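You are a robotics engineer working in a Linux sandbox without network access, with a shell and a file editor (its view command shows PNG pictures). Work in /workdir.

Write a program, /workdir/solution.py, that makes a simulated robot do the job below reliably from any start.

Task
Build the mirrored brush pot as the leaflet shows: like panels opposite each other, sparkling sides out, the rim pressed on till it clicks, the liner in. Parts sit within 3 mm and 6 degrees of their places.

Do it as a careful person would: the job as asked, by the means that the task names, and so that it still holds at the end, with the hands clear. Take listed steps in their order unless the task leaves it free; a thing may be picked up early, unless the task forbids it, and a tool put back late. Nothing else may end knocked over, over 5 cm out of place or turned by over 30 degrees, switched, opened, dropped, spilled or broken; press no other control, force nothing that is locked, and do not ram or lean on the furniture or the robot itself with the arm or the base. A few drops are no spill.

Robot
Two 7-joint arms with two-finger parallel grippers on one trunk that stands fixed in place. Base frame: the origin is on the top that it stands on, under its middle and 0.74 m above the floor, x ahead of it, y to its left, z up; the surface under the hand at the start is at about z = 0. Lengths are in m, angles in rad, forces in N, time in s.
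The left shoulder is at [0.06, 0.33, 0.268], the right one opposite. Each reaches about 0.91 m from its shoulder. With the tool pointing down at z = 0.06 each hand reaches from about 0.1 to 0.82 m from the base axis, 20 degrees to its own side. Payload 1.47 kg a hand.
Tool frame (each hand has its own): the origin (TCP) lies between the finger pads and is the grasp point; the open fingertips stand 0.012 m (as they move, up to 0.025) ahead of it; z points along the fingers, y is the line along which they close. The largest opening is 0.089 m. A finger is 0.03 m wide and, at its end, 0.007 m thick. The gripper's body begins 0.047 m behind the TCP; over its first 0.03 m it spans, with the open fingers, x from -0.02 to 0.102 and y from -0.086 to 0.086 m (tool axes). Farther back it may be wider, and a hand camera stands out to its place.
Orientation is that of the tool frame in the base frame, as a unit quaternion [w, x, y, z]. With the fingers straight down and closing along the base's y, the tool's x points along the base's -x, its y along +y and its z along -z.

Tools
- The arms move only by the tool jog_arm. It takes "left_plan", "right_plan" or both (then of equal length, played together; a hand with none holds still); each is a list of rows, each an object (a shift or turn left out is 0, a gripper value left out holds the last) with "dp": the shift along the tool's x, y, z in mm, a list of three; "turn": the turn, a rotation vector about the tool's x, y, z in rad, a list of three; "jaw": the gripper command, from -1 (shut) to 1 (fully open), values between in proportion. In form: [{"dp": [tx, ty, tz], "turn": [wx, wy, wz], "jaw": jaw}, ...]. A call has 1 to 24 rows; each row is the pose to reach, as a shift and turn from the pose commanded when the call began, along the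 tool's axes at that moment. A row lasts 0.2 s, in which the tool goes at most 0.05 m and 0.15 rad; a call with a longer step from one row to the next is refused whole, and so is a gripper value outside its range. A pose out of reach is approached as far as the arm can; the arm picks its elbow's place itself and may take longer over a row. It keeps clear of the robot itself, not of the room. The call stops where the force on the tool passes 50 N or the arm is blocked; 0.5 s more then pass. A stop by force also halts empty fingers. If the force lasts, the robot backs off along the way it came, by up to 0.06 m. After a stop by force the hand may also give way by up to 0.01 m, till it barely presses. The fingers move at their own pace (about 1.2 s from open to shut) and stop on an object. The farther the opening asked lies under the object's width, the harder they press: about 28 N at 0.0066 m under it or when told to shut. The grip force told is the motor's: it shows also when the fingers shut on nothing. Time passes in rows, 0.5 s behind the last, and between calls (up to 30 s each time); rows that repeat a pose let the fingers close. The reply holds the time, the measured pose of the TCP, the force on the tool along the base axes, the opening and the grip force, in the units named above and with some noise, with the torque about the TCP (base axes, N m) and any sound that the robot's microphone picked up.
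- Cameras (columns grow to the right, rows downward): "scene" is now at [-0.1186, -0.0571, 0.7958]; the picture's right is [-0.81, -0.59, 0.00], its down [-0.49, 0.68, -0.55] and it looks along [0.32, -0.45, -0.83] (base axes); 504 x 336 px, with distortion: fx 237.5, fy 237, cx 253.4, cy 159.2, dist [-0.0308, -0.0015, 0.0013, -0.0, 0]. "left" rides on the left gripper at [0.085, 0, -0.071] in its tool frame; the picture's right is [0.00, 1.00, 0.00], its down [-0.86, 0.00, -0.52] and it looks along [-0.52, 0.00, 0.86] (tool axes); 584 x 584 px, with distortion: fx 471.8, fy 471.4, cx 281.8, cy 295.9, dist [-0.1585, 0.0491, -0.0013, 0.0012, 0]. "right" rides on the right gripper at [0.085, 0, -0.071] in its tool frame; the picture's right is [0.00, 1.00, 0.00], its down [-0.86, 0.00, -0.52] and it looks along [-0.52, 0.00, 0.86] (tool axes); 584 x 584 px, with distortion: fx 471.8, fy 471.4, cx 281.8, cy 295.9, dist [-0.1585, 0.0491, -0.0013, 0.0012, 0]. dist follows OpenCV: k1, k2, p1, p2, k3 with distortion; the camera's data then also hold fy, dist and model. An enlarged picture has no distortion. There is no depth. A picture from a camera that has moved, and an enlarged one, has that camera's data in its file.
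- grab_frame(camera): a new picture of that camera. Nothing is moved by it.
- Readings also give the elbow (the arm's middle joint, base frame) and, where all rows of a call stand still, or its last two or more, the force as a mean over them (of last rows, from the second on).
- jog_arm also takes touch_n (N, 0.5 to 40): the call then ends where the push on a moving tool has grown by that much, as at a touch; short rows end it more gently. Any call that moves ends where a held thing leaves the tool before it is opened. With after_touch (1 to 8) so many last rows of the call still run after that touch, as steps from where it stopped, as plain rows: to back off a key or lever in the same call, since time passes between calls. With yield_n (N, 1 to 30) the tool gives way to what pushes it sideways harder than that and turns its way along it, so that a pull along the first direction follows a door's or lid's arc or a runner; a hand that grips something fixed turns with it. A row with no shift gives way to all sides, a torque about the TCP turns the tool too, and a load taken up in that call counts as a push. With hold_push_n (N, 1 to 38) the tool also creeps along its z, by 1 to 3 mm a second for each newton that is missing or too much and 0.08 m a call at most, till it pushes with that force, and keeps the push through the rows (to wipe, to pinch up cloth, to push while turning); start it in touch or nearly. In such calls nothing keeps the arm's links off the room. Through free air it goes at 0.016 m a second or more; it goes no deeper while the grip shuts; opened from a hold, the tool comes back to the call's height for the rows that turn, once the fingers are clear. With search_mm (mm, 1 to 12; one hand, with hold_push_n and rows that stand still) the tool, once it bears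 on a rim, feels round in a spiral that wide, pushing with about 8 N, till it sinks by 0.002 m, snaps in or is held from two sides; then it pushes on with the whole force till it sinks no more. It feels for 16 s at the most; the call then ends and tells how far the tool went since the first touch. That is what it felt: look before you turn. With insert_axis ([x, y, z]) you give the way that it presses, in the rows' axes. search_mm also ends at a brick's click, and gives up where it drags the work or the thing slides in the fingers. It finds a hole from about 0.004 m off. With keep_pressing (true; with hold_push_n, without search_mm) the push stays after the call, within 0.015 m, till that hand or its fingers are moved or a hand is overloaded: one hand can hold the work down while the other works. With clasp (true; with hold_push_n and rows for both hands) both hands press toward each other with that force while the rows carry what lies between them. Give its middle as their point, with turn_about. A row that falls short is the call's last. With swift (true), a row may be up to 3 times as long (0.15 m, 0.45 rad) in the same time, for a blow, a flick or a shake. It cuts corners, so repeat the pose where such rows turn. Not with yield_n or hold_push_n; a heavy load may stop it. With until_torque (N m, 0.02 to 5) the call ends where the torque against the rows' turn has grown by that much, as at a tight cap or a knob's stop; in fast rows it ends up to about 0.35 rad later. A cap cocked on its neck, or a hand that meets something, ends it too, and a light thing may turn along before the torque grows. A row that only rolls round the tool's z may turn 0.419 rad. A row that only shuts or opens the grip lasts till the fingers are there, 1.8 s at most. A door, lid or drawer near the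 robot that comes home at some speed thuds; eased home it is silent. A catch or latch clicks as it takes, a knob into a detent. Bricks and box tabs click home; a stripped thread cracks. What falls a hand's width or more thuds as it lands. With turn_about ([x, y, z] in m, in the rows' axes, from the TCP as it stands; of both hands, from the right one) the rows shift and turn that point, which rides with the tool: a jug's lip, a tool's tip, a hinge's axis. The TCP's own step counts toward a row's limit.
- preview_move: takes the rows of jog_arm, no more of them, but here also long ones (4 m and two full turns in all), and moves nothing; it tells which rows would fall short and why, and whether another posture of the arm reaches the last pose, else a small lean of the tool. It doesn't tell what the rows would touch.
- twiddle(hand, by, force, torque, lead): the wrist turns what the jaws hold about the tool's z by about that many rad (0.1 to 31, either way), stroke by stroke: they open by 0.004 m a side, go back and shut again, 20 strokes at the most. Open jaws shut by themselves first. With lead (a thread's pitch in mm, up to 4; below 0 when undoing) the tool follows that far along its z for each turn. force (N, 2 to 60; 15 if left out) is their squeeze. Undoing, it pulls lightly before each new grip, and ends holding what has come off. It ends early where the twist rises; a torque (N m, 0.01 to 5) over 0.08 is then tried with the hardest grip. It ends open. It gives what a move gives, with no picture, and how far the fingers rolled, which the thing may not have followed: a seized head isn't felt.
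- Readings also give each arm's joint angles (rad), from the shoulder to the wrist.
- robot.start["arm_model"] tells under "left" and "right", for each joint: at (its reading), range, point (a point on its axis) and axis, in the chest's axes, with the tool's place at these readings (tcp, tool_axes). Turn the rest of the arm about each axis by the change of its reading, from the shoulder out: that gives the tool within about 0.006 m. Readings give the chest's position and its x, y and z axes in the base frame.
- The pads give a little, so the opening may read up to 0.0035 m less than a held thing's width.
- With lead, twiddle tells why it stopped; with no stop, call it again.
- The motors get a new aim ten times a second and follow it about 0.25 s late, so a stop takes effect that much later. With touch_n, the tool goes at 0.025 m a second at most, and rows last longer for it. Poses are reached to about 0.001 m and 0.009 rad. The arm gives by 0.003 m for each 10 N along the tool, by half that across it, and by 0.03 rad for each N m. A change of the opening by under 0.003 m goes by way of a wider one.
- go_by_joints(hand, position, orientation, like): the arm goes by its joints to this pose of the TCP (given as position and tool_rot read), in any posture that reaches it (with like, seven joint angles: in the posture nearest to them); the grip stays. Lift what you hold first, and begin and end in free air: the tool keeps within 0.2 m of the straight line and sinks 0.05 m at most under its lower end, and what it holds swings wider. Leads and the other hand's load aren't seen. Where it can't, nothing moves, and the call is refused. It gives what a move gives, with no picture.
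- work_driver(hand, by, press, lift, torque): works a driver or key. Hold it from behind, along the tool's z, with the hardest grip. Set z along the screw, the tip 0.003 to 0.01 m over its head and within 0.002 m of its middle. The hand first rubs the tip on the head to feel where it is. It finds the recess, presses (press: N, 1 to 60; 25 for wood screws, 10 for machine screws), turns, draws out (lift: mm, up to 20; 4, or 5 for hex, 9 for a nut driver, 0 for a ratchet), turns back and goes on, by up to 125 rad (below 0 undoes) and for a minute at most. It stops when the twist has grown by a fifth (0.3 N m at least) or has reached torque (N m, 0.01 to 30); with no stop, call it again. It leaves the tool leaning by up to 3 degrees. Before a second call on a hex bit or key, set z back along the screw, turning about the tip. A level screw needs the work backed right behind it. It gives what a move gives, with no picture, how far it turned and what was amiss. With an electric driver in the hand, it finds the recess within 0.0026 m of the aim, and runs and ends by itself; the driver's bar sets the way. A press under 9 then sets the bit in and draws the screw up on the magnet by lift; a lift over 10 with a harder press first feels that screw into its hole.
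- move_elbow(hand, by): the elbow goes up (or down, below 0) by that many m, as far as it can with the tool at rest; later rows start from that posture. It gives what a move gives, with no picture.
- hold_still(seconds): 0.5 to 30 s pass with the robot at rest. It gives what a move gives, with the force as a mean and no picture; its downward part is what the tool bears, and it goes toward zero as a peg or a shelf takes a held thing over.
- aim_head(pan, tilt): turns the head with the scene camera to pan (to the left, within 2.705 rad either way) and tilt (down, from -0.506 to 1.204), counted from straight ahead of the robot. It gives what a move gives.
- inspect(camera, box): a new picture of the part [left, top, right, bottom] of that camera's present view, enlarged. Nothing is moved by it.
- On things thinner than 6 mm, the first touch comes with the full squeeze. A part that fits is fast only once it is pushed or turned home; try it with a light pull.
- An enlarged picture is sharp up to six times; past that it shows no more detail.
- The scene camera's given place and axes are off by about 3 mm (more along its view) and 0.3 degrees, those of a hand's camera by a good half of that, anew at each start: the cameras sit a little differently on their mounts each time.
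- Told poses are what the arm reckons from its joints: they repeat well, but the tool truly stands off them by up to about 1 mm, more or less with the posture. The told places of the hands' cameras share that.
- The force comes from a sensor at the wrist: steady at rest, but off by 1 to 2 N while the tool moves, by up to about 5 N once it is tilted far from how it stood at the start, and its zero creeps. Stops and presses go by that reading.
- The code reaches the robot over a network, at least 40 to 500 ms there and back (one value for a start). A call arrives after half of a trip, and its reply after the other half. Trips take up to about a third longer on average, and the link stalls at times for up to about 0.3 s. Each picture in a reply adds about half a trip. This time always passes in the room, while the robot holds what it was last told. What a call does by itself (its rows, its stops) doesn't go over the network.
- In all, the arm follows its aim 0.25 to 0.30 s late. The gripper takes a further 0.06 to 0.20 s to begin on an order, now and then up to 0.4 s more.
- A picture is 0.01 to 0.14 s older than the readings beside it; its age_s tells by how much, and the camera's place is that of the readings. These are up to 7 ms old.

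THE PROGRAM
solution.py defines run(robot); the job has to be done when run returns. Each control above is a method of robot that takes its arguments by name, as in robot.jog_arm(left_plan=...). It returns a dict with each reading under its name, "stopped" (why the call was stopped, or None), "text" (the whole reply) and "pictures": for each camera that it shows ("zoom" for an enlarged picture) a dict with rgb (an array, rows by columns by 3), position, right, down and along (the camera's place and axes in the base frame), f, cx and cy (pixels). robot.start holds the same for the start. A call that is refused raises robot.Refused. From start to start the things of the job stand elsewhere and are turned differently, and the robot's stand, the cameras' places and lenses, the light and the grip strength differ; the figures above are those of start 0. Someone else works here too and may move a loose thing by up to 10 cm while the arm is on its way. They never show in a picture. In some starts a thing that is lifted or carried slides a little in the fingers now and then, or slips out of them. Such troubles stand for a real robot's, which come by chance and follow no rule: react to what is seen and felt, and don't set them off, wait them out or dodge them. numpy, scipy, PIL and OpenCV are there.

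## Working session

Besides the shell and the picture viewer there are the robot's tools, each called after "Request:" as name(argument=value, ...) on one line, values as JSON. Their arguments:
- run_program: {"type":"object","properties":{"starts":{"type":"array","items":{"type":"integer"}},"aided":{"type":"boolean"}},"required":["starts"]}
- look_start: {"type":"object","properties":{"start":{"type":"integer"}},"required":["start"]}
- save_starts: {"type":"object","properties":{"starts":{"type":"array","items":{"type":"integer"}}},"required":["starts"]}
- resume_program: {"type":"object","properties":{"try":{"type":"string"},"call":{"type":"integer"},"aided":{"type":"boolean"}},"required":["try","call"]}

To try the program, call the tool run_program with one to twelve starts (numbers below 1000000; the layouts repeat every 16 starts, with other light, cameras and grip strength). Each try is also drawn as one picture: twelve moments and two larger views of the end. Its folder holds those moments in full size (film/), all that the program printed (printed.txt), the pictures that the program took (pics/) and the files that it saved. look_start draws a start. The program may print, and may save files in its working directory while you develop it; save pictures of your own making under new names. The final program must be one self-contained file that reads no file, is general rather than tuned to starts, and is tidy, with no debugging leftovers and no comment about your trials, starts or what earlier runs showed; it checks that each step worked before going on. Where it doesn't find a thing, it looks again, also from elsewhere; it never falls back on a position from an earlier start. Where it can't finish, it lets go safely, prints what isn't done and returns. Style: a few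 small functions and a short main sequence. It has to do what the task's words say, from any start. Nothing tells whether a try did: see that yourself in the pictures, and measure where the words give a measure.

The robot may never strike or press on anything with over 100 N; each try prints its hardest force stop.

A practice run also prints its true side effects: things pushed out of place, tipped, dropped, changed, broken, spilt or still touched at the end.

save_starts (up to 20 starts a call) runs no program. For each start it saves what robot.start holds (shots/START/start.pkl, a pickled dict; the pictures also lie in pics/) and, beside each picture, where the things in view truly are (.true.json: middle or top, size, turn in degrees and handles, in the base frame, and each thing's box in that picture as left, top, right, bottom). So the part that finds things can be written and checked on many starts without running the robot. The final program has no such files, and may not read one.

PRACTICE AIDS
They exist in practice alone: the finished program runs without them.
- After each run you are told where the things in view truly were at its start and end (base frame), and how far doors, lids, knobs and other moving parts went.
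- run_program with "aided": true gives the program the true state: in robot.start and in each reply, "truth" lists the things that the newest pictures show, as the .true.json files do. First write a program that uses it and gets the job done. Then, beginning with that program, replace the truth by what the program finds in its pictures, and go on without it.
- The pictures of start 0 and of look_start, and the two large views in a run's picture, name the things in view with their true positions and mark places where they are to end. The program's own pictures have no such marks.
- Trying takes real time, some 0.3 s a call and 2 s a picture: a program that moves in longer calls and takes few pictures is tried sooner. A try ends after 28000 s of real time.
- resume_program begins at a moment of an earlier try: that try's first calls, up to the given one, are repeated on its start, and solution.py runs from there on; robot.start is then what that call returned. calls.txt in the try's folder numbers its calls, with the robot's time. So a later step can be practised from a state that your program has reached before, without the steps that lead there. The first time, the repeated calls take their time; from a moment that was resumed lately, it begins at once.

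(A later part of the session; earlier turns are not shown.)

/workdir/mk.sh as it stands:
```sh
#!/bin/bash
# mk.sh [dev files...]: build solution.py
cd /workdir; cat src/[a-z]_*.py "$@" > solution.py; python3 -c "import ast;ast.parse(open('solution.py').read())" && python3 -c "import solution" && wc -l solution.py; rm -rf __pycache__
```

```bash
cd /workdir && cat src/e_job.py && cat dev/trace.py && cat dev/lib.py && cat lg.sh
```

```text
# ---------------------------------------------------------------- handling the parts

def stock(bench, kind):
    return [T for other, T in bench.parts[kind.stand] if other is kind]


def choose(bench, kind):
    """Which part to take next, by which grip, and to which spot, so that the arm can reach the others too."""
    foot = bench.where[FOOT]
    parts = stock(bench, kind)
    spots = [spot for spot in kind.spots if not any(spot is T for _, T in bench.parts[FOOT])]
    taking = np.array([bench.ease(kind.stand, part @ kind.grips) for part in parts])
    setting = np.array([bench.ease(FOOT, spot @ kind.grips) for spot in spots])
    both = taking[:, None] + setting
    pairs = zip(*linear_sum_assignment(both.max(2), maximize=True))
    i, j = max(pairs, key=lambda pair: bench.arm.polar(foot @ spots[pair[1]] @ FLIP)[1])
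    return parts[i], kind.grips[both[i, j].argmax()], spots[j]


def take_hold(bench, kind, stand, grasp):
    """Grips a part. The grasp is the tool's pose in the frame of the thing that the part stands in."""
    arm = bench.arm
    arm.travel(raised(bench.where[stand] @ grasp, 0.07), kind.width + 0.018)
    bench.locate(stand)
    grasp = on_table(bench.where[stand]) @ grasp
    arm.move(raised(grasp, 0.055))
    arm.move(grasp, touch_n=5)
    if norm(arm.tool[:3, 3] - grasp[:3, 3]) > 3 * MM:
        raise Trouble('the fingers met something on the way to the ' + kind.name)
    arm.grip(0)
    if abs(arm.opening - kind.width) > 2.5 * MM:
        raise Trouble('the fingers missed the ' + kind.name)


def measure_load(arm):
    """The pose of the held part in the tool's frame."""
    (shape, held), load = arm.load[0], joined(arm.load)
    picture = arm.look(apply(arm.tool, load.points))
    picture.in_view = fingers(arm.tool, arm.opening)
    between_fingers = search(load, arm.tool, picture, leeway(y=2, roll=0.6))
    T, score = max((fit(load, raised(between_fingers, -slid), picture, leeway(2, 0, 5), HELD)
                    for slid in (0, 0.008, 0.016, 0.024)), key=lambda result: result[1])
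    swung, swung_score = fit(load, T, picture, leeway(2, 0, 2, pitch=5), HELD)
    if swung_score > score + 0.04:
        T, score = swung, swung_score
    if score < 0.2:
        raise Trouble('the %s is not seen in the fingers' % shape.name)
    arm.load = [(shape, inv(arm.tool) @ T @ held)]
    return arm.load[0][1]


def insert(bench, kind, spot):
    """Lines the held part up over its spot and lowers it until it sits."""
    arm = bench.arm
    short = 0.011 if kind is LINERS else 0
    for x, y in (0, 0), (0, 0), (1.3, 0), (-1.3, 0), (0, 1.3), (0, -1.3):
        bench.survey([FOOT])
        arm.travel(raised(bench.where[FOOT] @ spot @ inv(arm.load[0][1]), kind.depth + 0.02))
        held = measure_load(arm)
        try:
            bench.locate(FOOT)
        except Trouble as trouble:
            print(trouble)
            continue
        seat = on_table(bench.where[FOOT]) @ spot @ pose(x * MM, y * MM) @ inv(held)
        arm.move(raised(seat, kind.depth + 0.004))
        heights = np.arange(kind.depth + 0.003, short - 0.006, -0.0015)
        arm.jog([raised(seat, height) for k, height in enumerate(heights)
                 if k < 13 or k % 30 == 0 or height < short + 0.006], touch_n=7)
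        if arm.tool[2, 3] - seat[2, 3] < short + 0.004:
            return
        print('early stop', kind.name, round((arm.tool[2, 3] - seat[2, 3]) * 1000))
        arm.move(raised(seat, kind.depth + 0.015), 0.01)
    raise Trouble('the %s does not go in' % kind.name)


def let_go(arm):
    arm.load = []
    arm.grip(min(arm.opening + 0.015, WIDE_OPEN))
    arm.move(raised(arm.aim, 0.07), 0.015)


def square_up(bench, kind, grasp):
    """Straightens a part on the foot by closing the fingers on it."""
    take_hold(bench, kind, FOOT, grasp)
    let_go(bench.arm)


def check_seated(bench, kind, spot):
    bench.locate(FOOT)
    place = bench.where[FOOT] @ spot
    picture = bench.arm.look(apply(place, kind.shape.points), [t for t in bench.things() if not np.allclose(t[1], place)])
    T, score = fit(kind.shape, place, picture, leeway(1, 1, 6), leeway(1, 1, 1, 0.5, 0.5, 2))
    if score < 0.3 or norm(T[:3, 3] - place[:3, 3]) > 3 * MM:
        print('the %s does not sit in its place' % kind.name)


def make_room(bench):
    """Tows the foot by a post away from the arm's column, if it is too near for the hand to get all round it."""
    arm, foot = bench.arm, on_table(bench.where[FOOT])
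    outward = foot[:3, 3] - arm.base[:3, 3]
    if norm(outward) > 0.17:
        return
    way = max(((foot @ turn)[:3, 0] for turn in turned(pose(), 4)), key=lambda axis: axis @ outward)
    spot, grip = max(((spot, grip) for _, spot in bench.parts[FOOT] for grip in POSTS.grips
                      if abs((foot @ spot @ grip)[:3, 1] @ way) > 0.9), key=lambda pair: arm.ease(foot @ pair[0] @ pair[1]))
    take_hold(bench, POSTS, FOOT, spot @ grip)
    length = min((0.18 - norm(outward)) * norm(outward) / (way @ outward), 0.04)
    start = raised(arm.aim, 0.0015)
    arm.move(start)
    arm.move(pose(*way * (length + 0.005)) @ start, 0.003, touch_n=20)
    arm.move(pose(*way * -0.002) @ arm.aim)
    bench.where[FOOT] = pose(*(arm.tool - start)[:2, 3]) @ foot
    arm.move(raised(arm.aim, -0.0015))
    let_go(arm)
    square_up(bench, POSTS, spot @ grip)


def add(bench, kind):
    """Fetches one part and sets it on the foot."""
    arm = bench.arm
    bench.survey([FOOT, kind.stand])
    if not stock(bench, kind):
        bench.count_posts() if kind is POSTS else bench.count_panels()
    if not stock(bench, kind):
        raise Trouble('no %s was found' % kind.name)
    part, grip, spot = choose(bench, kind)
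    take_hold(bench, kind, kind.stand, part @ grip)
    bench.parts[kind.stand] = [entry for entry in bench.parts[kind.stand] if entry[1] is not part]
    bench.where.pop(kind.shape, None)
    arm.load = [(kind.shape, inv(grip))]
    arm.move(raised(arm.aim, 0.03), 0.006)
    insert(bench, kind, spot)
    let_go(arm)
    bench.parts[FOOT].append((kind, spot))
    if kind is LINERS:
        grasps = turned(downward(z=0.173), 4)
        for pair in grasps[0::2], grasps[1::2]:
            square_up(bench, kind, pair[np.argmax(bench.ease(FOOT, pair))])
    check_seated(bench, kind, spot)


def run(robot):
    left = Arm(robot, 'left')
    left.move(raised(left.tool, 0.38 - left.tool[2, 3]))
    left.move(pose(*((0.36, 0.2, 0.38) - left.tool[:3, 3])) @ left.tool)
    bench = Bench(Arm(robot, 'right'))
    bench.survey(list(STANDS))
    bench.calibrate()
    for number, kind in enumerate([POSTS] * 4 + [MIRRORS] * 2 + [GLITTERS] * 2 + [RIMS, LINERS]):
        for attempt in range(4):
            try:
                add(bench, kind)
                break
            except Trouble as trouble:
                print('trouble', number, trouble)
                if attempt == 3 or bench.arm.gripping or 'left the tool' in str(trouble):
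                    return aftermath(bench)
                let_go(bench.arm)
        if number == 0:
            make_room(bench)


# ================================================================ DEV TRACE
import pickle as _pk, sys as _sys, time as _time, traceback as _tb
np.set_printoptions(precision=1, suppress=True, linewidth=250)
_LOG = open('log.txt', 'w'); _FITS = []; _Q = []; _S = dict(n=0, truth=[], all={})
def _log(*a): print(*a, file=_LOG, flush=True)
_print = print
def _md(v): return np.r_[v[:3] * 1000, np.degrees(v[3:])]
def _who():
    f = _sys._getframe(2); o = []
    while f and len(o) < 3:
        n = f.f_code.co_name
        if not n.startswith(('_', '<')) and n not in ('jog', 'look', 'fit', 'call'): o.append(n)
        f = f.f_back
    return '<'.join(o[:2])
class _Robot:
    def __init__(s, r): s._r = r; s.start = r.start; s.Refused = r.Refused; s._see(r.start)
    def _see(s, r):
        _S['last'] = (_S['truth'] + _S.get('last', []))[:150]; _S['truth'] = r.get('truth') or []
        for t in _S['truth']:
            if t['name'] in ('stone pot foot', 'post block', 'panel block', 'square pot rim', 'teal pot liner'):
                o = _S['all'].get(t['name'])
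                if o and (norm(np.subtract(o['centre'], t['centre'])) > 0.003) and t['centre'][2] < 0.07:
                    _log('   ## TRUTH moved', t['name'], o['centre'], o['yaw'], '->', t['centre'], t['yaw'], t['tilt'])
                _S['all'][t['name']] = t
    def __getattr__(s, name):
        fn = getattr(s._r, name)
        def call(**kw):
            r = fn(**kw); _S['n'] += 1
            if r.get('pictures'):
                s._see(r)
                for p in r['pictures'].values(): p['n'] = _S['n']; p['truth'] = _S['truth']
            elif 'right_position' in r:
                ex = ' '.join('%s=%s' % (k[:22], str(v)[:150]) for k, v in r.items() if k == 'heard' or 'reach' in k or not k.startswith(('left', 'right', 'chest', 'head', 'text', 'pictures', 'truth', 'stop', 'clock')))
                _log(_S['n'], 't%.0f' % r['clock'], _who(), np.array(r['right_position']) * 1000, 'F', np.array(r['right_force']), 'o%.1f g%.0f e%.0f q7 %.2f' % (r['right_opening'] * 1000, r['right_gripper_force'], r['right_elbow'][2] * 1000, r['right_joint angles'][6]), (r['stopped'] or '')[11:72], ex)
            if 'right_elbow' in r: _Q.append(np.r_[_S['n'], r['right_position'], r['right_tool_rot'], r['right_elbow'], r['right_joint angles']])
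            return r
        return call
_NAMES = {'foot': 'foot', 'post block': 'post block', 'panel block': 'panel block', 'post': 'grooved', 'panel': 'r panel', 'rim': 'rim', 'liner': 'liner'}
_fit = fit
def fit(shape, guess, picture, span, slack):
    t0 = _time.process_time(); T, score = _fit(shape, guess, picture, span, slack)
    first, inner = getattr(shape, '_things', [(shape, np.eye(4))])[0]
    mid = np.array([0, 0, {'post': .055, 'rim': .009}.get(first.name, first.top / 2)]); P = T @ inner; c = apply(P, mid); err = ''
    ts = [t for t in picture.data.get('truth', []) if _NAMES.get(first.name, '?') in t['name']]
    if ts:
        t = min(ts, key=lambda t: norm(t['centre'] - c)); err = 'ERR %s yaw %.1f tilt %s/%.1f' % ((c - t['centre']) * 1000, np.degrees(wrap(yaw_of(P) - np.radians(t['yaw']), 2 * np.pi if first.name in ('post', 'panel') else first.period)), t['tilt'], np.degrees(np.arccos(min(P[2, 2], 1))))
        if _who().startswith('measure_load'): err += ' SLID %s' % (guess[:3, :3].T @ (t['centre'] - apply(guess @ inner, mid)) * 1000)
    _log('   fit#%d pic%s' % (len(_FITS), picture.data.get('n')), _who(), shape.name, '%.2f' % score, _md(to_vector(inv(guess) @ T)), err, '%.1fs' % (_time.process_time() - t0))
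    flat = lambda things: [(s.name, M) for s, M in things]
    _FITS.append(dict(who=_who(), shape=flat(getattr(shape, '_things', [(shape, np.eye(4))])), guess=guess, data={k: v for k, v in picture.data.items() if k != 'rgb'}, camera=picture.camera, in_view=flat(picture.in_view), span=span, slack=slack, T=T, score=score))
    return T, score
_joined = joined
def joined(things):
    w = _joined(things); w._things = [(s2, T @ T2) for s, T in things for s2, T2 in getattr(s, '_things', [(s, np.eye(4))])]; return w
def print(*a, **k):
    _print(*a, **k)
    if 'file' not in k: _print('>>>>', *a, file=_LOG, flush=True)
def aftermath(bench):
    arm = bench.arm; arm.look(); odd = {}
    for b in np.radians([-70, -20, 45]):
        arm.travel(arm.from_polar(b, 0.3, 0.42, 0, -0.45)); arm.look()
        for t in _S['truth']:
            if t['tilt'] > 5 and t['centre'][2] < 0.3 and 'leaflet' not in t['name']: odd[str(t['centre'])] = t
    for t in odd.values(): print('  odd', t['name'], t['centre'], t['yaw'], t['tilt'])
_read = Arm.read
def _read2(s, r): _read(s, r); s.gripping = r[s.hand + '_gripper_force'] > 5 and s.opening > 0.002
Arm.read = _read2
def _verdict(robot):
    T = _S['truth'] + _S['last']; f = [t for t in T if 'foot' in t['name']]
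    if not f: return
    F = inv(pose(*f[0]['centre'][:2], 0, np.radians(f[0]['yaw']))); o = {}
    for t in T[::-1]:
        c = apply(F, t['centre'])
        if norm(c[:2]) < 0.06 and 'foot' not in t['name']:
            g = np.round(c[:2] / .036); z, y0 = {'post': (.079, 135), 'panel': (.078, 90), 'rim': (.143, 0), 'liner': (.092, 0)}[t['name'].split()[-1]]
            dy = wrap(t['yaw'] - f[0]['yaw'] - np.degrees(np.arctan2(g[1], g[0])) - y0, 360 if y0 else 90 if z > .1 else .1)
            o[t['name'][:2], *g] = (norm(c - [*g * .036, z]) * 1000, max(abs(dy), t['tilt']))
    print('VERDICT', len(o), 'parts, worst mm/deg', np.max(list(o.values()), 0) if o else '')
_run = run
def run(robot):
    try: _run(_Robot(robot)); _verdict(robot)
    except Exception: print(_tb.format_exc()[-700:])
    finally: _pk.dump(_FITS, open('fits.pkl', 'wb')); np.save('q.npy', _Q)
import pickle,time,json,sys,glob,os
from PIL import Image
exec(''.join(open(f).read() for f in sorted(glob.glob('/workdir/src/[a-z]_*.py'))))
np.set_printoptions(precision=2,suppress=True,linewidth=200)
SHAPES={v.name:v for v in list(globals().values()) if isinstance(v,Shape)}
def mmdeg(v): return np.r_[v[:3]*1000,np.degrees(v[3:])]
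def draw(pic,items,txt='',k=1,every=1):
    im=np.clip(255*(pic.rgb/max(np.percentile(pic.rgb,99),1))**0.8,0,255).astype(np.uint8); im=cv2.resize(im,None,fx=k,fy=k,interpolation=cv2.INTER_CUBIC if k>1 else cv2.INTER_AREA)
    for sh,T in items:
        for u in pic.outline(sh,T)[0][::every]:
            x,y=np.round((u+.5)*k-.5).astype(int); im[y,x]=(255,0,255) if sh.name not in ('post','rim') else (0,0,255)
    im=np.ascontiguousarray(im[::-1,::-1])
    cv2.putText(im,txt,(3,14),0,0.5,(0,255,0)); return im
def sheet(ims,c,out='/tmp/v.png'):
    h=max(i.shape[0] for i in ims); w=max(i.shape[1] for i in ims); W=np.zeros((h*((len(ims)+c-1)//c),w*min(c,len(ims)),3),np.uint8)
    for i,m in enumerate(ims): W[h*(i//c):h*(i//c)+m.shape[0],w*(i%c):w*(i%c)+m.shape[1]]=m
    Image.fromarray(W).save(out)
def rundir(r): return glob.glob(f'/workdir/runs/{r.replace("_","_start") if "start" not in r else os.path.basename(r)}')[0]
def fits(r): return pickle.load(open(rundir(r)+'/fits.pkl','rb'))
_IDX={}
def rgbof(r,d):
    if r not in _IDX: _IDX[r]=[(f,json.load(open(f))) for f in sorted(glob.glob(rundir(r)+'/pics/*.json')) if 'true' not in f]
    f=min(_IDX[r],key=lambda e:norm(np.subtract(e[1]['position'],d['position']))*1000+sum(abs(e[1][k]-d[k]) for k in('f','cx','cy'))+100*abs(e[1].get('age_s',0)-d.get('age_s',0)))[0]
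    return np.array(Image.open(f[:-5]+'.png').convert('RGB'))
def unpack(r,f):
    un=lambda L:[(SHAPES[n],M) for n,M in L]
    return joined(un(f['shape'])),Picture(dict(f['data'],rgb=rgbof(r,f['data'])),f['camera'],un(f['in_view']))
def drops(pat='020*'):
    out=[]
    for d in sorted(glob.glob(f'/workdir/runs/{pat}/drops.pkl')):
        for k,e in enumerate(pickle.load(open(d,'rb'))):
            e['id']='%s.%d'%(d.split('start')[1].split('/')[0],k); e['things']=[(SHAPES[n],M) for n,M in e['things']]; out.append(e)
    return out
def dpics(e): return [Picture(d,c,[(SHAPES[n],M) for n,M in v]) for d,c,v in e['pics']]
#!/bin/bash
# lg.sh run pattern [tail]
cd /workdir; grep -E "$2" runs/${1/_/_start}/log.txt | sed -E 's/ pic[0-9]+//; s/ [0-9.]+s$//; s/row [0-9]+ \(right hand\): //; s/the force on the tool changed.{0,14}/TOUCH /; s/  */ /g; s/\[ /[/g; s/ \]/]/g; s/-0\. /0 /g; s/\. / /g; s/\.\]/]/g' | cut -c1-230 | tail -${3:-200}
```

```bash
cd /workdir; cat dev/drop.py; cat dev/t12.py; cat dev/sub.py; cat dev/show.py; cat dev/x1.py
```

```text
def _run(robot):
    left = Arm(robot, 'left')
    left.move(raised(left.tool, 0.38 - left.tool[2, 3]))
    left.move(pose(*((0.36, 0.2, 0.38) - left.tool[:3, 3])) @ left.tool)
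    bench = Bench(Arm(robot, 'right')); arm = bench.arm
    rng = np.random.default_rng(int(arm.lens['rgb'].sum()))
    bench.survey(list(STANDS)); bench.calibrate()
    out = []
    def drop(kind):
        bench.survey([FOOT, kind.stand])
        if not stock(bench, kind): bench.count_posts() if kind is POSTS else bench.count_panels()
        part, grip, spot = choose(bench, kind)
        take_hold(bench, kind, kind.stand, part @ grip)
        bench.parts[kind.stand] = [entry for entry in bench.parts[kind.stand] if entry[1] is not part]
        bench.where.pop(kind.shape, None)
        arm.move(raised(arm.aim, 0.03), 0.006)
        paths = []; jog = arm.jog; arm.jog = lambda path, opening: paths.append(path)
        arm.travel(raised(bench.where[FOOT] @ spot @ grip, kind.depth + 0.02), height=0.175 + grip[2, 3]); del arm.jog
        arm.jog(paths[0][:rng.integers(2, len(paths[0]) + 1)])
        arm.grip(arm.opening + 0.008); at = arm.tool
        b, r = arm.polar(at)[:2]
        C = arm.from_polar(b, np.clip(r, 0.24, 0.4), 0) @ FLIP
        bench.view(C, 0.4); T0 = arm.aim; pics = []
        for pitch, roll in (0, 0), (.2, 0), (0, .2), (-.2, 0), (0, -.2):
            arm.move(C @ pose(pitch=pitch, roll=roll) @ inv(C) @ T0)
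            p = arm.look(apply(C, [(1, 1, 0), (-1, -1, 0), (1, -1, 0), (-1, 1, 0)]))
            pics.append((p.data, p.camera, [(s.name, M) for s, M in p.in_view]))
        out.append(dict(kind=kind.name, shape=kind.shape.name, at=at, pics=pics, things=[(s.name, M) for s, M in bench.things()]))
        _pk.dump(out, open('drops.pkl', 'wb'))
    for _ in range(rng.integers(1, 4)):
        add(bench, POSTS)
        if _ == 0: make_room(bench)
    for kind in [[POSTS, MIRRORS, RIMS, GLITTERS, LINERS][k] for k in rng.permutation(5)]:
        try: drop(kind)
        except Trouble as t: print(kind.name, t); let_go(arm)
exec(open('/workdir/dev/lib.py').read())
C=pickle.load(open('/tmp/clouds.pkl','rb'))
N={'post':'grooved','panel':'r panel','rim':'rim','liner':'liner'}
for e in drops():
    S=SHAPES[e['shape']]; c=C[e['id']]; t0=time.time(); K=joined(e['things'])
    c=thinned(c[(K.distance(c)>.001)&(cKDTree(K.points).query(c)[0]>.006)],.003)
    c=c[cKDTree(c).query(c,4)[0][:,3]<.007]; c2=without_leaflet(c)
    P=dpics(e)
    for p in P: p.in_view+=e['things']
    P=Pictures(P[1:]); o=''
    for T in likely_poses(S,c2):
        over=pose(z=S.top,yaw=QUARTER*(S is POST),roll=np.pi)
        T,s=fit(S,T,P,leeway(3,3,3),leeway(3,3,3,4,4,10))
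        mid=apply(T,[0,0,{'post':.055,'rim':.009}.get(S.name,S.top/2)])
        t=min([t for t in e['pics'][0][0]['truth'] if N[S.name] in t['name']],key=lambda t:norm(t['centre']-mid))
        o+=' | %.2f %.0fmm'%(s,norm(mid-t['centre'])*1000)
        if S is RIM: o+=' %.2f %.2f (%d/%d)'%(showing(RIM_SOCKETS,T,P,.5),showing(RIM_SOCKETS,T@over,P,.5),t['tilt'],np.degrees(np.arccos(T[2,2])))
    print(e['id'],S.name,len(c),len(c2),o,'%.0fs'%(time.time()-t0))
def sub(f,a,b):
    f='/workdir/'+f; s=open(f).read(); assert s.count(a)==1,(f,a,s.count(a)); open(f,'w').write(s.replace(a,b))
exec(open('/workdir/dev/lib.py').read())
# show.py cols scale run:fit,fit ...
ims=[]
for a in sys.argv[3:]:
    r,ks=a.split(':'); F=fits(r)
    for k in ks.split(','):
        raw=k.endswith('r'); k=int(k.rstrip('r')); f=F[k]; sh,p=unpack(r,f)
        ims.append(draw(p,[] if raw else [(sh,f['T'])],'%s #%d %s %.2f'%(r,k,f['who'][:22],f['score']),float(sys.argv[2])))
sheet(ims,int(sys.argv[1]))

def _run(robot):
    left = Arm(robot, 'left')
    left.move(raised(left.tool, 0.38 - left.tool[2, 3]))
    left.move(pose(*((0.36, 0.2, 0.38) - left.tool[:3, 3])) @ left.tool)
    arm = Arm(robot, 'right'); rng = np.random.default_rng(1)
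    for k in range(22):
        p = np.array([rng.uniform(-1.7, 1.6), rng.uniform(0.12, 0.33), 0.32, rng.uniform(-2.7, 2.7), rng.choice([0, 0, 0.35, -0.55, 0.8, -0.8]), 0])
        T = arm.from_polar(*p)
        if arm.ease(T) < -0.02: continue
        w = apply(inv(arm.base) @ T, (0, 0, -0.247)); b = np.arctan2(w[1], w[0])
        like = [b, -1., 0, 2.5, 0, 1.5, -(p[3] + p[0] - b)]
        t0 = _time.time()
        try:
            r = robot.go_by_joints(hand='right', position=list(T[:3, 3]), orientation=list(np.roll(Rotation.from_matrix(T[:3, :3]).as_quat(), 1)), like=like)
            arm.read(r); arm.aim = arm.tool
            print(p.round(2).tolist(), 'wr%.0f b%.1f' % (norm(w[:2]) * 1000, b), 't%.1f real %.1f' % (r['clock'], _time.time() - t0), np.array(r['right_joint angles']), 'e%.0f' % (arm.elbow * 1000), 'err %.1f' % (norm(to_vector(inv(T) @ arm.tool)[:3]) * 1000), r['stopped'])
            if k < 2: print(r['text'][:300])
        except robot.Refused as e: print(p.round(2).tolist(), 'REFUSED', str(e)[:200], 'real %.1f' % (_time.time() - t0))
    r = robot.move_elbow(hand='right', by=0.25); print(r['text'][:500])
```

View /workdir/start0/pics/000_scene.png

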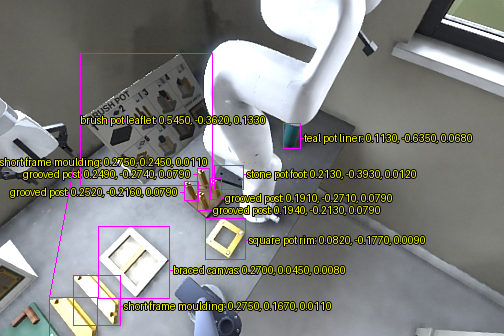

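```bash
cd /workdir && sed -i "s/'left the tool' in str(trouble)/'slipped' in str(trouble)/" src/e_job.py && ./mk.sh dev/trace.py
```

```text
1009 solution.py
```

Request:
run_program(starts=[48,58,60,50,55,57], aided=true)

```text
start 48: the program ran to its end; ended at 75 s after 49 calls; force stops 0; side effects: none; picture: runs/022_start48/film.png
truly, at the start (base frame, m): stone pot foot middle [0.213, -0.393, 0.012], turned 106.0 degrees; grooved post middle [0.194, -0.213, 0.079], turned 177.0 degrees; crushed mirror panel middle [0.289, -0.536, 0.064], turned -107.0 degrees; grooved post middle [0.191, -0.271, 0.079], turned 177.0 degrees; glitter panel middle [0.259, -0.625, 0.064], turned -107.0 degrees; grooved post middle [0.252, -0.216, 0.079], turned 177.0 degrees; crushed mirror panel middle [0.339, -0.551, 0.064], turned -107.0 degrees; grooved post middle [0.249, -0.274, 0.079], turned 177.0 degrees; glitter panel middle [0.308, -0.64, 0.064], turned -107.0 degrees; teal pot liner middle [0.113, -0.635, 0.068], turned -17.0 degrees; square pot rim middle [0.082, -0.177, 0.009], turned -176.0 degrees; braced canvas middle [0.27, 0.045, 0.008], turned 0.0 degrees; panel block middle [0.299, -0.588, 0.017], turned -107.0 degrees; short frame moulding middle [0.275, 0.167, 0.011], turned -180.0 degrees; post block middle [0.221, -0.244, 0.012], turned -93.0 degrees; brush pot leaflet middle [0.545, -0.362, 0.133], turned -91.0 degrees
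truly, at the end (base frame, m): stone pot foot middle [0.213, -0.393, 0.012], turned 106.0 degrees; grooved post middle [0.194, -0.213, 0.079], turned 177.0 degrees; crushed mirror panel middle [0.289, -0.536, 0.064], turned -107.0 degrees; grooved post middle [0.191, -0.271, 0.079], turned 177.0 degrees; glitter panel middle [0.259, -0.625, 0.064], turned -107.0 degrees; grooved post middle [0.252, -0.216, 0.079], turned 177.0 degrees; crushed mirror panel middle [0.339, -0.551, 0.064], turned -107.0 degrees; grooved post middle [0.249, -0.274, 0.079], turned 177.0 degrees; glitter panel middle [0.308, -0.64, 0.064], turned -107.0 degrees; square pot rim middle [0.082, -0.177, 0.009], turned -176.0 degrees; brush pot leaflet middle [0.545, -0.362, 0.133], turned -91.0 degrees; post block middle [0.221, -0.244, 0.012], turned -93.0 degrees; short frame moulding middle [0.275, 0.167, 0.011], turned -180.0 degrees; short frame moulding middle [0.275, 0.245, 0.011], turned -180.0 degrees; braced canvas middle [0.27, 0.045, 0.008], turned 0.0 degrees; panel block middle [0.299, -0.588, 0.017], turned -107.0 degrees
refused it found no way there; nothing moved
 "solution.py", line 581, in swing
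    self.follow(T, self.robot.go_by_joints(hand=self.hand, position=list(T[:3, 3]), orientation=list(rotation),
                   ~~~~~~~~~~~~~~~~~~~~~~~^^^^^^^^^^^^^^^^^^^^^^^^^^^^^^^^^^^^^^^^^^^^^^^^^^^^^^^^^^^^^^^^^^^^^
                                           like=self.posture(T)))
                                           ^^^^^^^^^^^^^^^^^^^^^
  File "solution.py", line 954, in call
    r = fn(**kw); _S['n'] += 1
    return self._answer()
           ~~~~~~~~~~~~^^
Refused: it found no way there; nothing moved

start 58: the program ran to its end; ended at 458 s after 283 calls; force stops 0; side effects: none; picture: runs/022_start58/film.png
truly, at the start (base frame, m): stone pot foot middle [0.258, -0.48, 0.012], turned -89.0 degrees; grooved post middle [0.025, -0.45, 0.079], turned -163.0 degrees; crushed mirror panel middle [0.176, -0.607, 0.064], turned -93.0 degrees; grooved post middle [0.041, -0.505, 0.079], turned -163.0 degrees; glitter panel middle [0.168, -0.7, 0.064], turned -93.0 degrees; crushed mirror panel middle [0.228, -0.609, 0.064], turned -93.0 degrees; grooved post middle [0.097, -0.489, 0.079], turned -163.0 degrees; glitter panel middle [0.22, -0.703, 0.064], turned -93.0 degrees; teal pot liner middle [0.161, -0.849, 0.068], turned -78.0 degrees; square pot rim middle [0.06, -0.206, 0.009], turned -155.0 degrees; braced canvas middle [0.22, -0.055, 0.008], turned 0.0 degrees; short frame moulding middle [0.225, 0.067, 0.011], turned -180.0 degrees; panel block middle [0.198, -0.655, 0.017], turned -93.0 degrees; short frame moulding middle [0.225, 0.145, 0.011], turned -180.0 degrees; post block middle [0.061, -0.469, 0.012], turned -73.0 degrees
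truly, at the end (base frame, m): stone pot foot middle [0.258, -0.48, 0.012], turned -89.0 degrees; grooved post middle [0.223, -0.516, 0.079], turned 1.0 degrees; crushed mirror panel middle [0.258, -0.444, 0.078], turned -179.0 degrees; grooved post middle [0.294, -0.443, 0.079], turned -179.0 degrees; glitter panel middle [0.222, -0.479, 0.078], turned -89.0 degrees; grooved post middle [0.221, -0.444, 0.079], turned -89.0 degrees; glitter panel middle [0.294, -0.479, 0.078], turned 90.0 degrees; teal pot liner middle [0.259, -0.479, 0.092], turned -81.0 degrees; square pot rim middle [0.258, -0.48, 0.143], turned -179.0 degrees; brush pot leaflet middle [0.487, -0.452, 0.133], turned -90.0 degrees; panel block middle [0.198, -0.655, 0.017], turned -93.0 degrees; post block middle [0.061, -0.469, 0.012], turned -73.0 degrees; picture frame leaflet middle [0.519, 0.37, 0.133], turned -90.0 degrees; short frame moulding middle [0.225, 0.145, 0.011], turned -180.0 degrees; short frame moulding middle [0.225, 0.067, 0.011], turned -180.0 degrees
early stop rim 14
VERDICT 10 parts, worst mm/deg [1.6 1. ]

start 60: the program ran to its end; ended at 249 s after 155 calls; force stops 0; side effects: none; picture: runs/022_start60/film.png
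truly, at the start (base frame, m): stone pot foot middle [0.262, -0.439, 0.012], turned -77.0 degrees; grooved post middle [0.237, -0.259, 0.079], turned 170.0 degrees; crushed mirror panel middle [0.166, -0.624, 0.064], turned -73.0 degrees; grooved post middle [0.227, -0.316, 0.079], turned 170.0 degrees; glitter panel middle [0.191, -0.715, 0.064], turned -73.0 degrees; grooved post middle [0.294, -0.269, 0.079], turned 170.0 degrees; crushed mirror panel middle [0.215, -0.608, 0.064], turned -73.0 degrees; grooved post middle [0.284, -0.326, 0.079], turned 170.0 degrees; glitter panel middle [0.24, -0.699, 0.064], turned -73.0 degrees; teal pot liner middle [0.111, -0.488, 0.068], turned -170.0 degrees; square pot rim middle [0.147, -0.155, 0.009], turned -85.0 degrees; braced canvas middle [0.27, -0.005, 0.008], turned 0.0 degrees; panel block middle [0.203, -0.662, 0.017], turned -73.0 degrees; short frame moulding middle [0.275, 0.116, 0.011], turned 180.0 degrees; post block middle [0.26, -0.293, 0.012], turned -100.0 degrees; short frame moulding middle [0.275, 0.194, 0.011], turned 180.0 degrees
truly, at the end (base frame, m): stone pot foot middle [0.262, -0.439, 0.012], turned -77.0 degrees; grooved post middle [0.237, -0.259, 0.079], turned 170.0 degrees; crushed mirror panel middle [0.166, -0.624, 0.064], turned -73.0 degrees; grooved post middle [0.29, -0.397, 0.079], turned -168.0 degrees; glitter panel middle [0.191, -0.715, 0.064], turned -73.0 degrees; grooved post middle [0.306, -0.467, 0.079], turned 103.0 degrees; crushed mirror panel middle [0.215, -0.608, 0.064], turned -73.0 degrees; grooved post middle [0.235, -0.483, 0.079], turned 12.0 degrees; glitter panel middle [0.24, -0.699, 0.064], turned -73.0 degrees; teal pot liner middle [0.111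, -0.488, 0.068], turned -170.0 degrees; square pot rim middle [0.147, -0.155, 0.009], turned -85.0 degrees; short frame moulding middle [0.275, 0.194, 0.011], turned 180.0 degrees; short frame moulding middle [0.275, 0.116, 0.011], turned 180.0 degrees; picture frame leaflet middle [0.569, 0.42, 0.133], turned -90.0 degrees; braced canvas middle [0.27, -0.005, 0.008], turned 0.0 degrees; post block middle [0.261, -0.293, 0.012], turned -100.0 degrees
trouble 3 no post was found
trouble 3 no post was found
trouble 3 no post was found
trouble 3 no post was found
VERDICT 3 parts, worst mm/deg [1.6 1. ]

start 50: the program ran to its end; ended at 515 s after 297 calls; force stops 0; side effects: none; picture: runs/022_start50/film.png
truly, at the start (base frame, m): stone pot foot middle [0.197, -0.33, 0.012], turned -94.0 degrees; grooved post middle [0.206, -0.169, 0.079], turned 180.0 degrees; crushed mirror panel middle [0.136, -0.54, 0.064], turned -68.0 degrees; grooved post middle [0.206, -0.227, 0.079], turned 180.0 degrees; glitter panel middle [0.168, -0.629, 0.064], turned -68.0 degrees; crushed mirror panel middle [0.184, -0.521, 0.064], turned -68.0 degrees; grooved post middle [0.264, -0.227, 0.079], turned 180.0 degrees; glitter panel middle [0.217, -0.609, 0.064], turned -68.0 degrees; teal pot liner middle [0.318, -0.53, 0.068], turned 175.0 degrees; square pot rim middle [0.111, -0.137, 0.009], turned 81.0 degrees; brush pot leaflet middle [0.528, -0.343, 0.133], turned -80.0 degrees; braced canvas middle [0.27, 0.095, 0.008], turned 0.0 degrees; post block middle [0.235, -0.198, 0.012], turned -90.0 degrees; panel block middle [0.176, -0.575, 0.017], turned -68.0 degrees; short frame moulding middle [0.275, 0.216, 0.011], turned 180.0 degrees
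truly, at the end (base frame, m): stone pot foot middle [0.236, -0.329, 0.012], turned -100.0 degrees; grooved post middle [0.193, -0.358, 0.079], turned -10.0 degrees; crushed mirror panel middle [0.2, -0.323, 0.078], turned -100.0 degrees; grooved post middle [0.265, -0.37, 0.079], turned 81.0 degrees; glitter panel middle [0.242, -0.293, 0.078], turned 170.0 degrees; grooved post middle [0.277, -0.3, 0.079], turned 170.0 degrees; crushed mirror panel middle [0.27, -0.335, 0.078], turned 80.0 degrees; grooved post middle [0.206, -0.287, 0.079], turned -100.0 degrees; glitter panel middle [0.229, -0.364, 0.078], turned -10.0 degrees; teal pot liner middle [0.235, -0.33, 0.092], turned -106.0 degrees; square pot rim middle [0.236, -0.329, 0.143], turned 80.0 degrees; post block middle [0.235, -0.198, 0.012], turned -90.0 degrees; brush pot leaflet middle [0.528, -0.343, 0.133], turned -80.0 degrees; panel block middle [0.176, -0.575, 0.017], turned -68.0 degrees; short frame moulding middle [0.275, 0.216, 0.011], turned 180.0 degrees; braced canvas middle [0.27, 0.095, 0.008], turned 0.0 degrees
VERDICT 10 parts, worst mm/deg [1.5 1. ]

start 55: the program ran to its end; ended at 513 s after 297 calls; force stops 0; side effects: none; picture: runs/022_start55/film.png
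truly, at the start (base frame, m): stone pot foot middle [0.222, -0.344, 0.012], turned 115.0 degrees; grooved post middle [0.148, -0.143, 0.079], turned 175.0 degrees; crushed mirror panel middle [0.237, -0.509, 0.064], turned -108.0 degrees; grooved post middle [0.142, -0.201, 0.079], turned 175.0 degrees; glitter panel middle [0.205, -0.597, 0.064], turned -108.0 degrees; grooved post middle [0.205, -0.148, 0.079], turned 175.0 degrees; crushed mirror panel middle [0.287, -0.525, 0.064], turned -108.0 degrees; grooved post middle [0.2, -0.206, 0.079], turned 175.0 degrees; glitter panel middle [0.254, -0.614, 0.064], turned -108.0 degrees; teal pot liner middle [0.08, -0.479, 0.068], turned 53.0 degrees; square pot rim middle [0.173, -0.038, 0.009], turned 83.0 degrees; braced canvas middle [0.27, 0.095, 0.008], turned 0.0 degrees; panel block middle [0.246, -0.561, 0.017], turned -108.0 degrees; post block middle [0.174, -0.174, 0.012], turned -95.0 degrees; short frame moulding middle [0.275, 0.217, 0.011], turned -180.0 degrees
truly, at the end (base frame, m): stone pot foot middle [0.241, -0.339, 0.012], turned 121.0 degrees; grooved post middle [0.254, -0.289, 0.079], turned -148.0 degrees; crushed mirror panel middle [0.223, -0.308, 0.078], turned -150.0 degrees; grooved post middle [0.229, -0.388, 0.079], turned 30.0 degrees; glitter panel middle [0.21, -0.356, 0.078], turned -59.0 degrees; grooved post middle [0.192, -0.326, 0.079], turned -59.0 degrees; glitter panel middle [0.272, -0.321, 0.078], turned 121.0 degrees; teal pot liner middle [0.241, -0.337, 0.092], turned 176.0 degrees; square pot rim middle [0.241, -0.339, 0.143], turned 121.0 degrees; post block middle [0.174, -0.175, 0.012], turned -95.0 degrees; brush pot leaflet middle [0.495, -0.455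, 0.133], turned -81.0 degrees; panel block middle [0.246, -0.561, 0.017], turned -108.0 degrees; short frame moulding middle [0.275, 0.217, 0.011], turned -180.0 degrees; short frame moulding middle [0.275, 0.295, 0.011], turned -180.0 degrees; braced canvas middle [0.27, 0.095, 0.008], turned 0.0 degrees
VERDICT 10 parts, worst mm/deg [2. 1.]

start 57: the program ran to its end; ended at 634 s after 366 calls; force stops 0; side effects: none; picture: runs/022_start57/film.png
truly, at the start (base frame, m): stone pot foot middle [0.228, -0.343, 0.012], turned 66.0 degrees; grooved post middle [0.206, -0.169, 0.079], turned 180.0 degrees; crushed mirror panel middle [0.23, -0.501, 0.064], turned -78.0 degrees; grooved post middle [0.206, -0.227, 0.079], turned 180.0 degrees; glitter panel middle [0.247, -0.593, 0.064], turned -78.0 degrees; grooved post middle [0.264, -0.169, 0.079], turned 180.0 degrees; crushed mirror panel middle [0.281, -0.49, 0.064], turned -78.0 degrees; grooved post middle [0.264, -0.227, 0.079], turned 180.0 degrees; glitter panel middle [0.297, -0.583, 0.064], turned -78.0 degrees; teal pot liner middle [0.055, -0.513, 0.068], turned 124.0 degrees; square pot rim middle [0.206, -0.072, 0.009], turned 18.0 degrees; braced canvas middle [0.27, 0.095, 0.008], turned 0.0 degrees; short frame moulding middle [0.275, 0.216, 0.011], turned 180.0 degrees; post block middle [0.235, -0.198, 0.012], turned -90.0 degrees; panel block middle [0.264, -0.542, 0.017], turned -78.0 degrees; short frame moulding middle [0.275, 0.294, 0.011], turned 180.0 degrees
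truly, at the end (base frame, m): stone pot foot middle [0.239, -0.345, 0.012], turned 61.0 degrees; grooved post middle [0.186, -0.358, 0.079], turned -29.0 degrees; crushed mirror panel middle [0.202, -0.327, 0.078], turned -118.0 degrees; grooved post middle [0.257, -0.397, 0.079], turned 61.0 degrees; glitter panel middle [0.246, -0.593, 0.064], turned -78.0 degrees; grooved post middle [0.219, -0.294, 0.08], turned -118.0 degrees; crushed mirror panel middle [0.275, -0.365, 0.078], turned 60.0 degrees; grooved post middle [0.293, -0.334, 0.08], turned 151.0 degrees; glitter panel middle [0.257, -0.314, 0.078], turned 151.0 degrees; teal pot liner middle [0.055, -0.513, 0.068], turned 124.0 degrees; square pot rim middle [0.206, -0.072, 0.009], turned 18.0 degrees; short frame moulding middle [0.275, 0.216, 0.011], turned 180.0 degrees; short frame moulding middle [0.275, 0.294, 0.011], turned 180.0 degrees; braced canvas middle [0.27, 0.095, 0.008], turned 0.0 degrees; post block middle [0.235, -0.198, 0.012], turned -90.0 degrees
trouble 6 the foot is not where it was
trouble 6 the foot was not found
trouble 6 the foot was not found
trouble 6 the foot was not found
VERDICT 7 parts, worst mm/deg [6.4 5. ]
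```

```bash
cd /workdir && ./lg.sh 022_48 '.' 26 | head -16; echo; ./lg.sh 022_60 'grooves|post block' 22; echo; ./lg.sh 022_57 '.' 400 | grep -n 'trouble 6' | head -1
```

```text
36 t61 swing<travel [217.9 -393.8 219.7] F [0 0.2 0] o88.9 g0 e413 q7 -0.27 
37 t62 move<travel [218 -393.7 219.9] F [-0.1 0 0] o88.9 g0 e413 q7 -0.28 
 fit#6 locate<calibrate foot 0.66 [-0.8 0.2 -0.8 0 0 0] ERR [-0.3 0 -3.2] yaw 0.2 tilt 0/0.0
39 t65 swing<travel [217.8 -393.5 219.8] F [-0.1 0.1 -0.1] o88.9 g0 e414 q7 1.46 
40 t66 move<travel [217.8 -393.6 219.8] F [-0.1 -0.2 0] o88.9 g0 e414 q7 1.45 
 fit#7 locate<calibrate foot 0.72 [0.1 1.2 0.5 0 0 0] ERR [-0.6 1.2 -2.6] yaw 0.2 tilt 0/0.0
42 t68 move<travel [217.2 -393.3 320.1] F [-0.1 -0.1 -0.1] o88.9 g0 e442 q7 1.45 
43 t70 swing<travel [277.1 -192.8 320.2] F [0.1 0.1 -0.4] o88.9 g0 e506 q7 -0.09 
44 t71 move<travel [276.8 -193.2 288.8] F [0.1 0.1 -0.1] o88.9 g0 e503 q7 -0.09 
 fit#8 locate<both_sides post block 0.81 [0.1 -0.5 2.8 0 0 -0] ERR [0 0.1 -0.1] yaw 0.0 tilt 0/0.0
46 t73 move<travel [276.5 -193.5 319.7] F [-0.1 0 -0.4] o88.9 g0 e506 q7 -0.09 
>>>> refused it found no way there; nothing moved
47 t75 swing<travel [334 -270.9 320.3] F [0 0.2 -0.3] o88.9 g0 e525 q7 -1.32 
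>>>> "solution.py", line 581, in swing
 self.follow(T, self.robot.go_by_joints(hand=self.hand, position=list(T[:3, 3]), orientation=list(rotation),
 ~~~~~~~~~~~~~~~~~~~~~~~^^^^^^^^^^^^^^^^^^^^^^^^^^^^^^^^^^^^^^^^^^^^^^^^^^^^^^^^^^^^^^^^^^^^^

grooves [8.4 9.4 14.4 10.2]
grooves [3.9 10.1 7.2 3.3]
grooves [9.6 4.1 2.3 4.2]
grooves [5.3 5 41 5.3]
 fit#39 locate<both_sides post block 0.89 [4 1.2 0.4 0 0 -0.1] ERR [1.5 1.3 -0.6] yaw -0.5 tilt 0/0.0
 fit#40 locate<both_sides post block 0.49 [-4 -1.2 -0.3 0 0 0.1] ERR [2 -2.8 -0.9] yaw -0.5 tilt 0/0.0
grooves [8.4 8.9 12.9 10.8]
grooves [4.1 12.3 11.2 3.6]
grooves [7.1 1.8 2.1 5.9]
grooves [4.4 4.7 32.5 6.7]
 fit#41 locate<both_sides post block 0.87 [3.8 1 0.3 0 0 -0.1] ERR [1.6 1.1 -0.6] yaw -0.5 tilt 0/0.0
 fit#42 locate<both_sides post block 0.50 [-3.8 -1.2 -0.4 0 0 0] ERR [2.1 -2.8 -1] yaw -0.5 tilt 0/0.0
grooves [7.9 9.6 12.5 9]
grooves [3 14 9.9 3.6]
grooves [8.9 2.2 1.7 3.6]
grooves [5.4 5.9 50.8 6.1]
 fit#43 locate<both_sides post block 0.89 [4.1 1.1 0.7 0 0 -0.1] ERR [1.8 1.4 -0.4] yaw -0.5 tilt 0/0.0
 fit#44 locate<both_sides post block 0.49 [-4 -1.1 -0.3 0 0 0.1] ERR [2.2 -2.7 -0.6] yaw -0.5 tilt 0/0.0
grooves [8 12.9 15.2 9]
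grooves [3.1 12.5 10.9 3.8]
grooves [10.1 2.1 1.8 4.1]
grooves [5.3 5.3 53.8 5.5]

248:>>>> trouble 6 the foot is not where it was
```

```bash
cd /workdir && ./lg.sh 022_57 '.' 1000 | grep -B42 -m1 'trouble 6'
```

```text
183 t323 move<take_hold [228.4 -499.7 166.7] F [0.5 0.1 0] o22.0 g0 e474 q7 -2.37 
184 t326 move<take_hold [228 -499.6 111.7] F [0 -0.1 0.2] o22.0 g0 e500 q7 -2.33 
185 t328 grip<take_hold [228.1 -499.5 111.8] F [0.3 -0.4 0] o4.0 g26 e500 q7 -2.33 
186 t330 move<add [228.1 -499.9 142.1] F [0.1 0 -1.1] o4.0 g26 e483 q7 -2.36 
187 t332 move<travel [228.3 -499.5 319.8] F [0 0.8 -1.2] o4.0 g26 e475 q7 -2.42 
188 t335 swing<travel [206.5 -327.2 319.8] F [0.2 -0.1 -0.9] o4.0 g26 e453 q7 -0.86 
189 t336 move<travel [206.5 -327.6 268.1] F [0.1 0.4 -0.6] o4.0 g26 e438 q7 -0.84 
 fit#60 measure_load<insert panel 0.73 [0.4 0.2 4 0.1 0 -0.1] ERR [0.2 1.4 1.5] yaw 0.3 tilt 1/0.5 SLID [-0.6 0.6 5.7]
 fit#61 measure_load<insert panel 0.60 [-1 0.2 -3.9 0.1 0 -0.1] ERR [0.2 1.4 1.5] yaw 0.2 tilt 1/0.5 SLID [-2 0.6 -2.2]
 fit#62 measure_load<insert panel 0.41 [-0.3 0.2 -0.3 0 0 -0] ERR [0.2 1.4 -10.2] yaw 0.2 tilt 1/0.6 SLID [-3.4 0.7 -10.1]
 fit#63 measure_load<insert panel 0.42 [-0.2 0.3 0.2 0 0 -0] ERR [0.3 1.5 -18.6] yaw 0.2 tilt 1/0.6 SLID [-4.8 0.8 -17.9]
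 fit#64 measure_load<insert panel 0.76 [-0.7 0.2 0.6 0.1 -0.5 -0.1] ERR [-0.3 0.3 1.1] yaw 0.4 tilt 1/0.4 SLID [-1.1 0.5 1.7]
 fit#65 locate<insert foot 0.70 [0.2 0.1 -0.2 0 0 0.2] ERR [-0.9 0.5 1.3] yaw 0.2 tilt 0/0.1
192 t340 move<insert [207.3 -327.3 254.5] F [0.3 0.6 -1] o4.0 g26 e438 q7 -0.84 
193 t349 insert<add [207.9 -327.3 131.7] F [-0.2 0.2 0.7] o4.0 g26 e434 q7 -0.79 TOUCH 
194 t350 grip<let_go [207.2 -328 131.4] F [0.5 0.1 -0.3] o18.7 g0 e433 q7 -0.80 
195 t352 move<let_go [207 -327.6 201.8] F [-0.1 -0.1 -0.3] o18.7 g0 e429 q7 -0.82 
 fit#66 locate<check_seated foot 0.73 [-0.1 0.3 0.2 0 0 -0] ERR [-1.2 0.5 1.5] yaw 0.2 tilt 0/0.1
 fit#67 check_seated<add panel 0.90 [0 -0.4 0.8 0 0 -0.3] ERR [-0.1 2 2.3] yaw -0.1 tilt 0/0.1
198 t356 move<travel [206.9 -327.6 320] F [-0.3 0.2 0.2] o18.7 g0 e455 q7 -0.85 
199 t359 swing<travel [298.4 -582.1 320.1] F [0.1 0 -0.3] o18.7 g0 e549 q7 -2.40 
200 t360 grip<travel [298.6 -581.7 320] F [-0.2 -0.1 -0.2] o22.0 g0 e549 q7 -2.40 
201 t362 move<travel [297.8 -581.8 180.4] F [0.4 0.1 0] o22.0 g0 e556 q7 -2.41 
 fit#68 locate<take_hold panel block 0.91 [-0.2 0.1 -0.1 0 0 0.1] ERR [-0.7 0.9 0.5] yaw -0.4 tilt 0/0.0
203 t364 move<take_hold [297.8 -582.2 165] F [0.4 -0.1 0.1] o22.0 g0 e557 q7 -2.41 
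204 t367 move<take_hold [297.5 -582 110.1] F [0.3 0.2 0] o22.0 g0 e563 q7 -2.44 
205 t368 grip<take_hold [297.9 -582.2 109.7] F [1 0.4 0.1] o4.0 g26 e563 q7 -2.44 
206 t370 move<add [298.2 -582 140] F [0.2 -0.1 -0.7] o4.0 g26 e560 q7 -2.42 
207 t372 move<travel [297.6 -581.7 320] F [0.1 -0.1 -1] o4.0 g25 e549 q7 -2.40 
208 t377 swing<travel [255.4 -313 320.3] F [0.1 -0.4 -0.4] o4.0 g26 e471 q7 0.58 
209 t378 move<travel [255.4 -313.1 266.6] F [0 -0.3 -0.3] o4.0 g26 e461 q7 0.57 
 fit#69 measure_load<insert panel 0.64 [-1.8 0 -1.4 0.1 0 0] ERR [-1.2 0.6 1] yaw 0.3 tilt 0/0.2 SLID [-0.4 -0.2 -0.4]
 fit#70 measure_load<insert panel 0.57 [-0.3 0.1 -4.8 0 0 -0] ERR [0 -0.3 -3.6] yaw 0.3 tilt 0/0.3 SLID [-0.4 -0.2 -8.4]
 fit#71 measure_load<insert panel 0.42 [-0.3 0.1 -0.7 0 0 -0.1] ERR [0 -0.3 -15.7] yaw 0.4 tilt 0/0.3 SLID [-0.4 -0.1 -16.4]
 fit#72 measure_load<insert panel 0.45 [0.3 0.2 0.1 0 0 -0] ERR [0.4 -0.7 -24.5] yaw 0.3 tilt 0/0.3 SLID [-0.4 -0.1 -24.4]
 fit#73 measure_load<insert panel 0.64 [-0.1 0 0.1 0 0.1 0] ERR [-1.3 0.6 0.9] yaw 0.2 tilt 0/0.2 SLID [1.3 -0.1 1]
 fit#74 locate<insert foot 0.77 [-0.2 -0.2 0.5 0 0 0] ERR [-1.1 0.2 2] yaw 0.2 tilt 0/0.1
212 t382 move<insert [256 -314 247.2] F [0.2 0.2 -0.7] o4.0 g26 e457 q7 0.57 
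213 t391 insert<add [257.4 -313.9 123.6] F [-0.2 -0.2 1] o4.0 g26 e474 q7 0.56 TOUCH 
214 t392 grip<let_go [256.8 -313.6 123.6] F [0 0 0] o18.7 g0 e475 q7 0.56 
215 t394 move<let_go [256.9 -313.8 193.9] F [0 -0.3 0] o18.7 g0 e457 q7 0.56 
 fit#75 locate<check_seated foot 0.34 [0.4 0.2 -1.9 0 0 0.1] ERR [-1.1 0.7 0.1] yaw 0.2 tilt 0/0.1
>>>> trouble 6 the foot is not where it was
```

```bash
cd /workdir && python3 dev/show.py 3 0.8 022_57:66,74,75 && ./lg.sh 022_57 'check_seated<|make_room|square' 40
```

```text
 fit#18 check_seated<add post 0.85 [0.2 0.2 0.5 0 -0.1 -0.1] ERR [-0.2 0.6 0.9] yaw 0.3 tilt 0/0.1
75 t132 move<make_room [274.4 -324.7 131.5] F [0.4 0.5 -1.4] o15.8 g28 e494 q7 1.99 
76 t134 move<make_room [290.2 -331.8 131.4] F [-3.1 1.5 -0.6] o15.8 g28 e515 q7 1.97 
77 t135 move<make_room [288.8 -330.9 131.6] F [-1.1 -0.2 -1.4] o15.8 g28 e512 q7 1.98 
78 t136 move<make_room [289.3 -330.7 130.6] F [-1.9 -1.1 0.4] o15.8 g28 e513 q7 1.98 
 fit#29 check_seated<add post 0.92 [-0.2 0.1 -0.1 0 -0.1 -0] ERR [-0.7 0.1 0.8] yaw -0.8 tilt 0/0.1
 fit#38 check_seated<add post 0.81 [0 0 0.1 0 0 -0.5] ERR [-0.5 0.6 1.5] yaw -0.3 tilt 0/0.0
 fit#47 check_seated<add post 0.82 [-0.2 -0.1 -0.3 -0.1 -0.1 0.1] ERR [0.1 0.5 1.1] yaw 0.3 tilt 0/0.1
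 fit#58 check_seated<add panel 0.82 [0.1 0.2 -0.5 0 0 -0.2] ERR [-0.6 -0.1 0.9] yaw -0.1 tilt 0/0.0
 fit#67 check_seated<add panel 0.90 [0 -0.4 0.8 0 0 -0.3] ERR [-0.1 2 2.3] yaw -0.1 tilt 0/0.1
```

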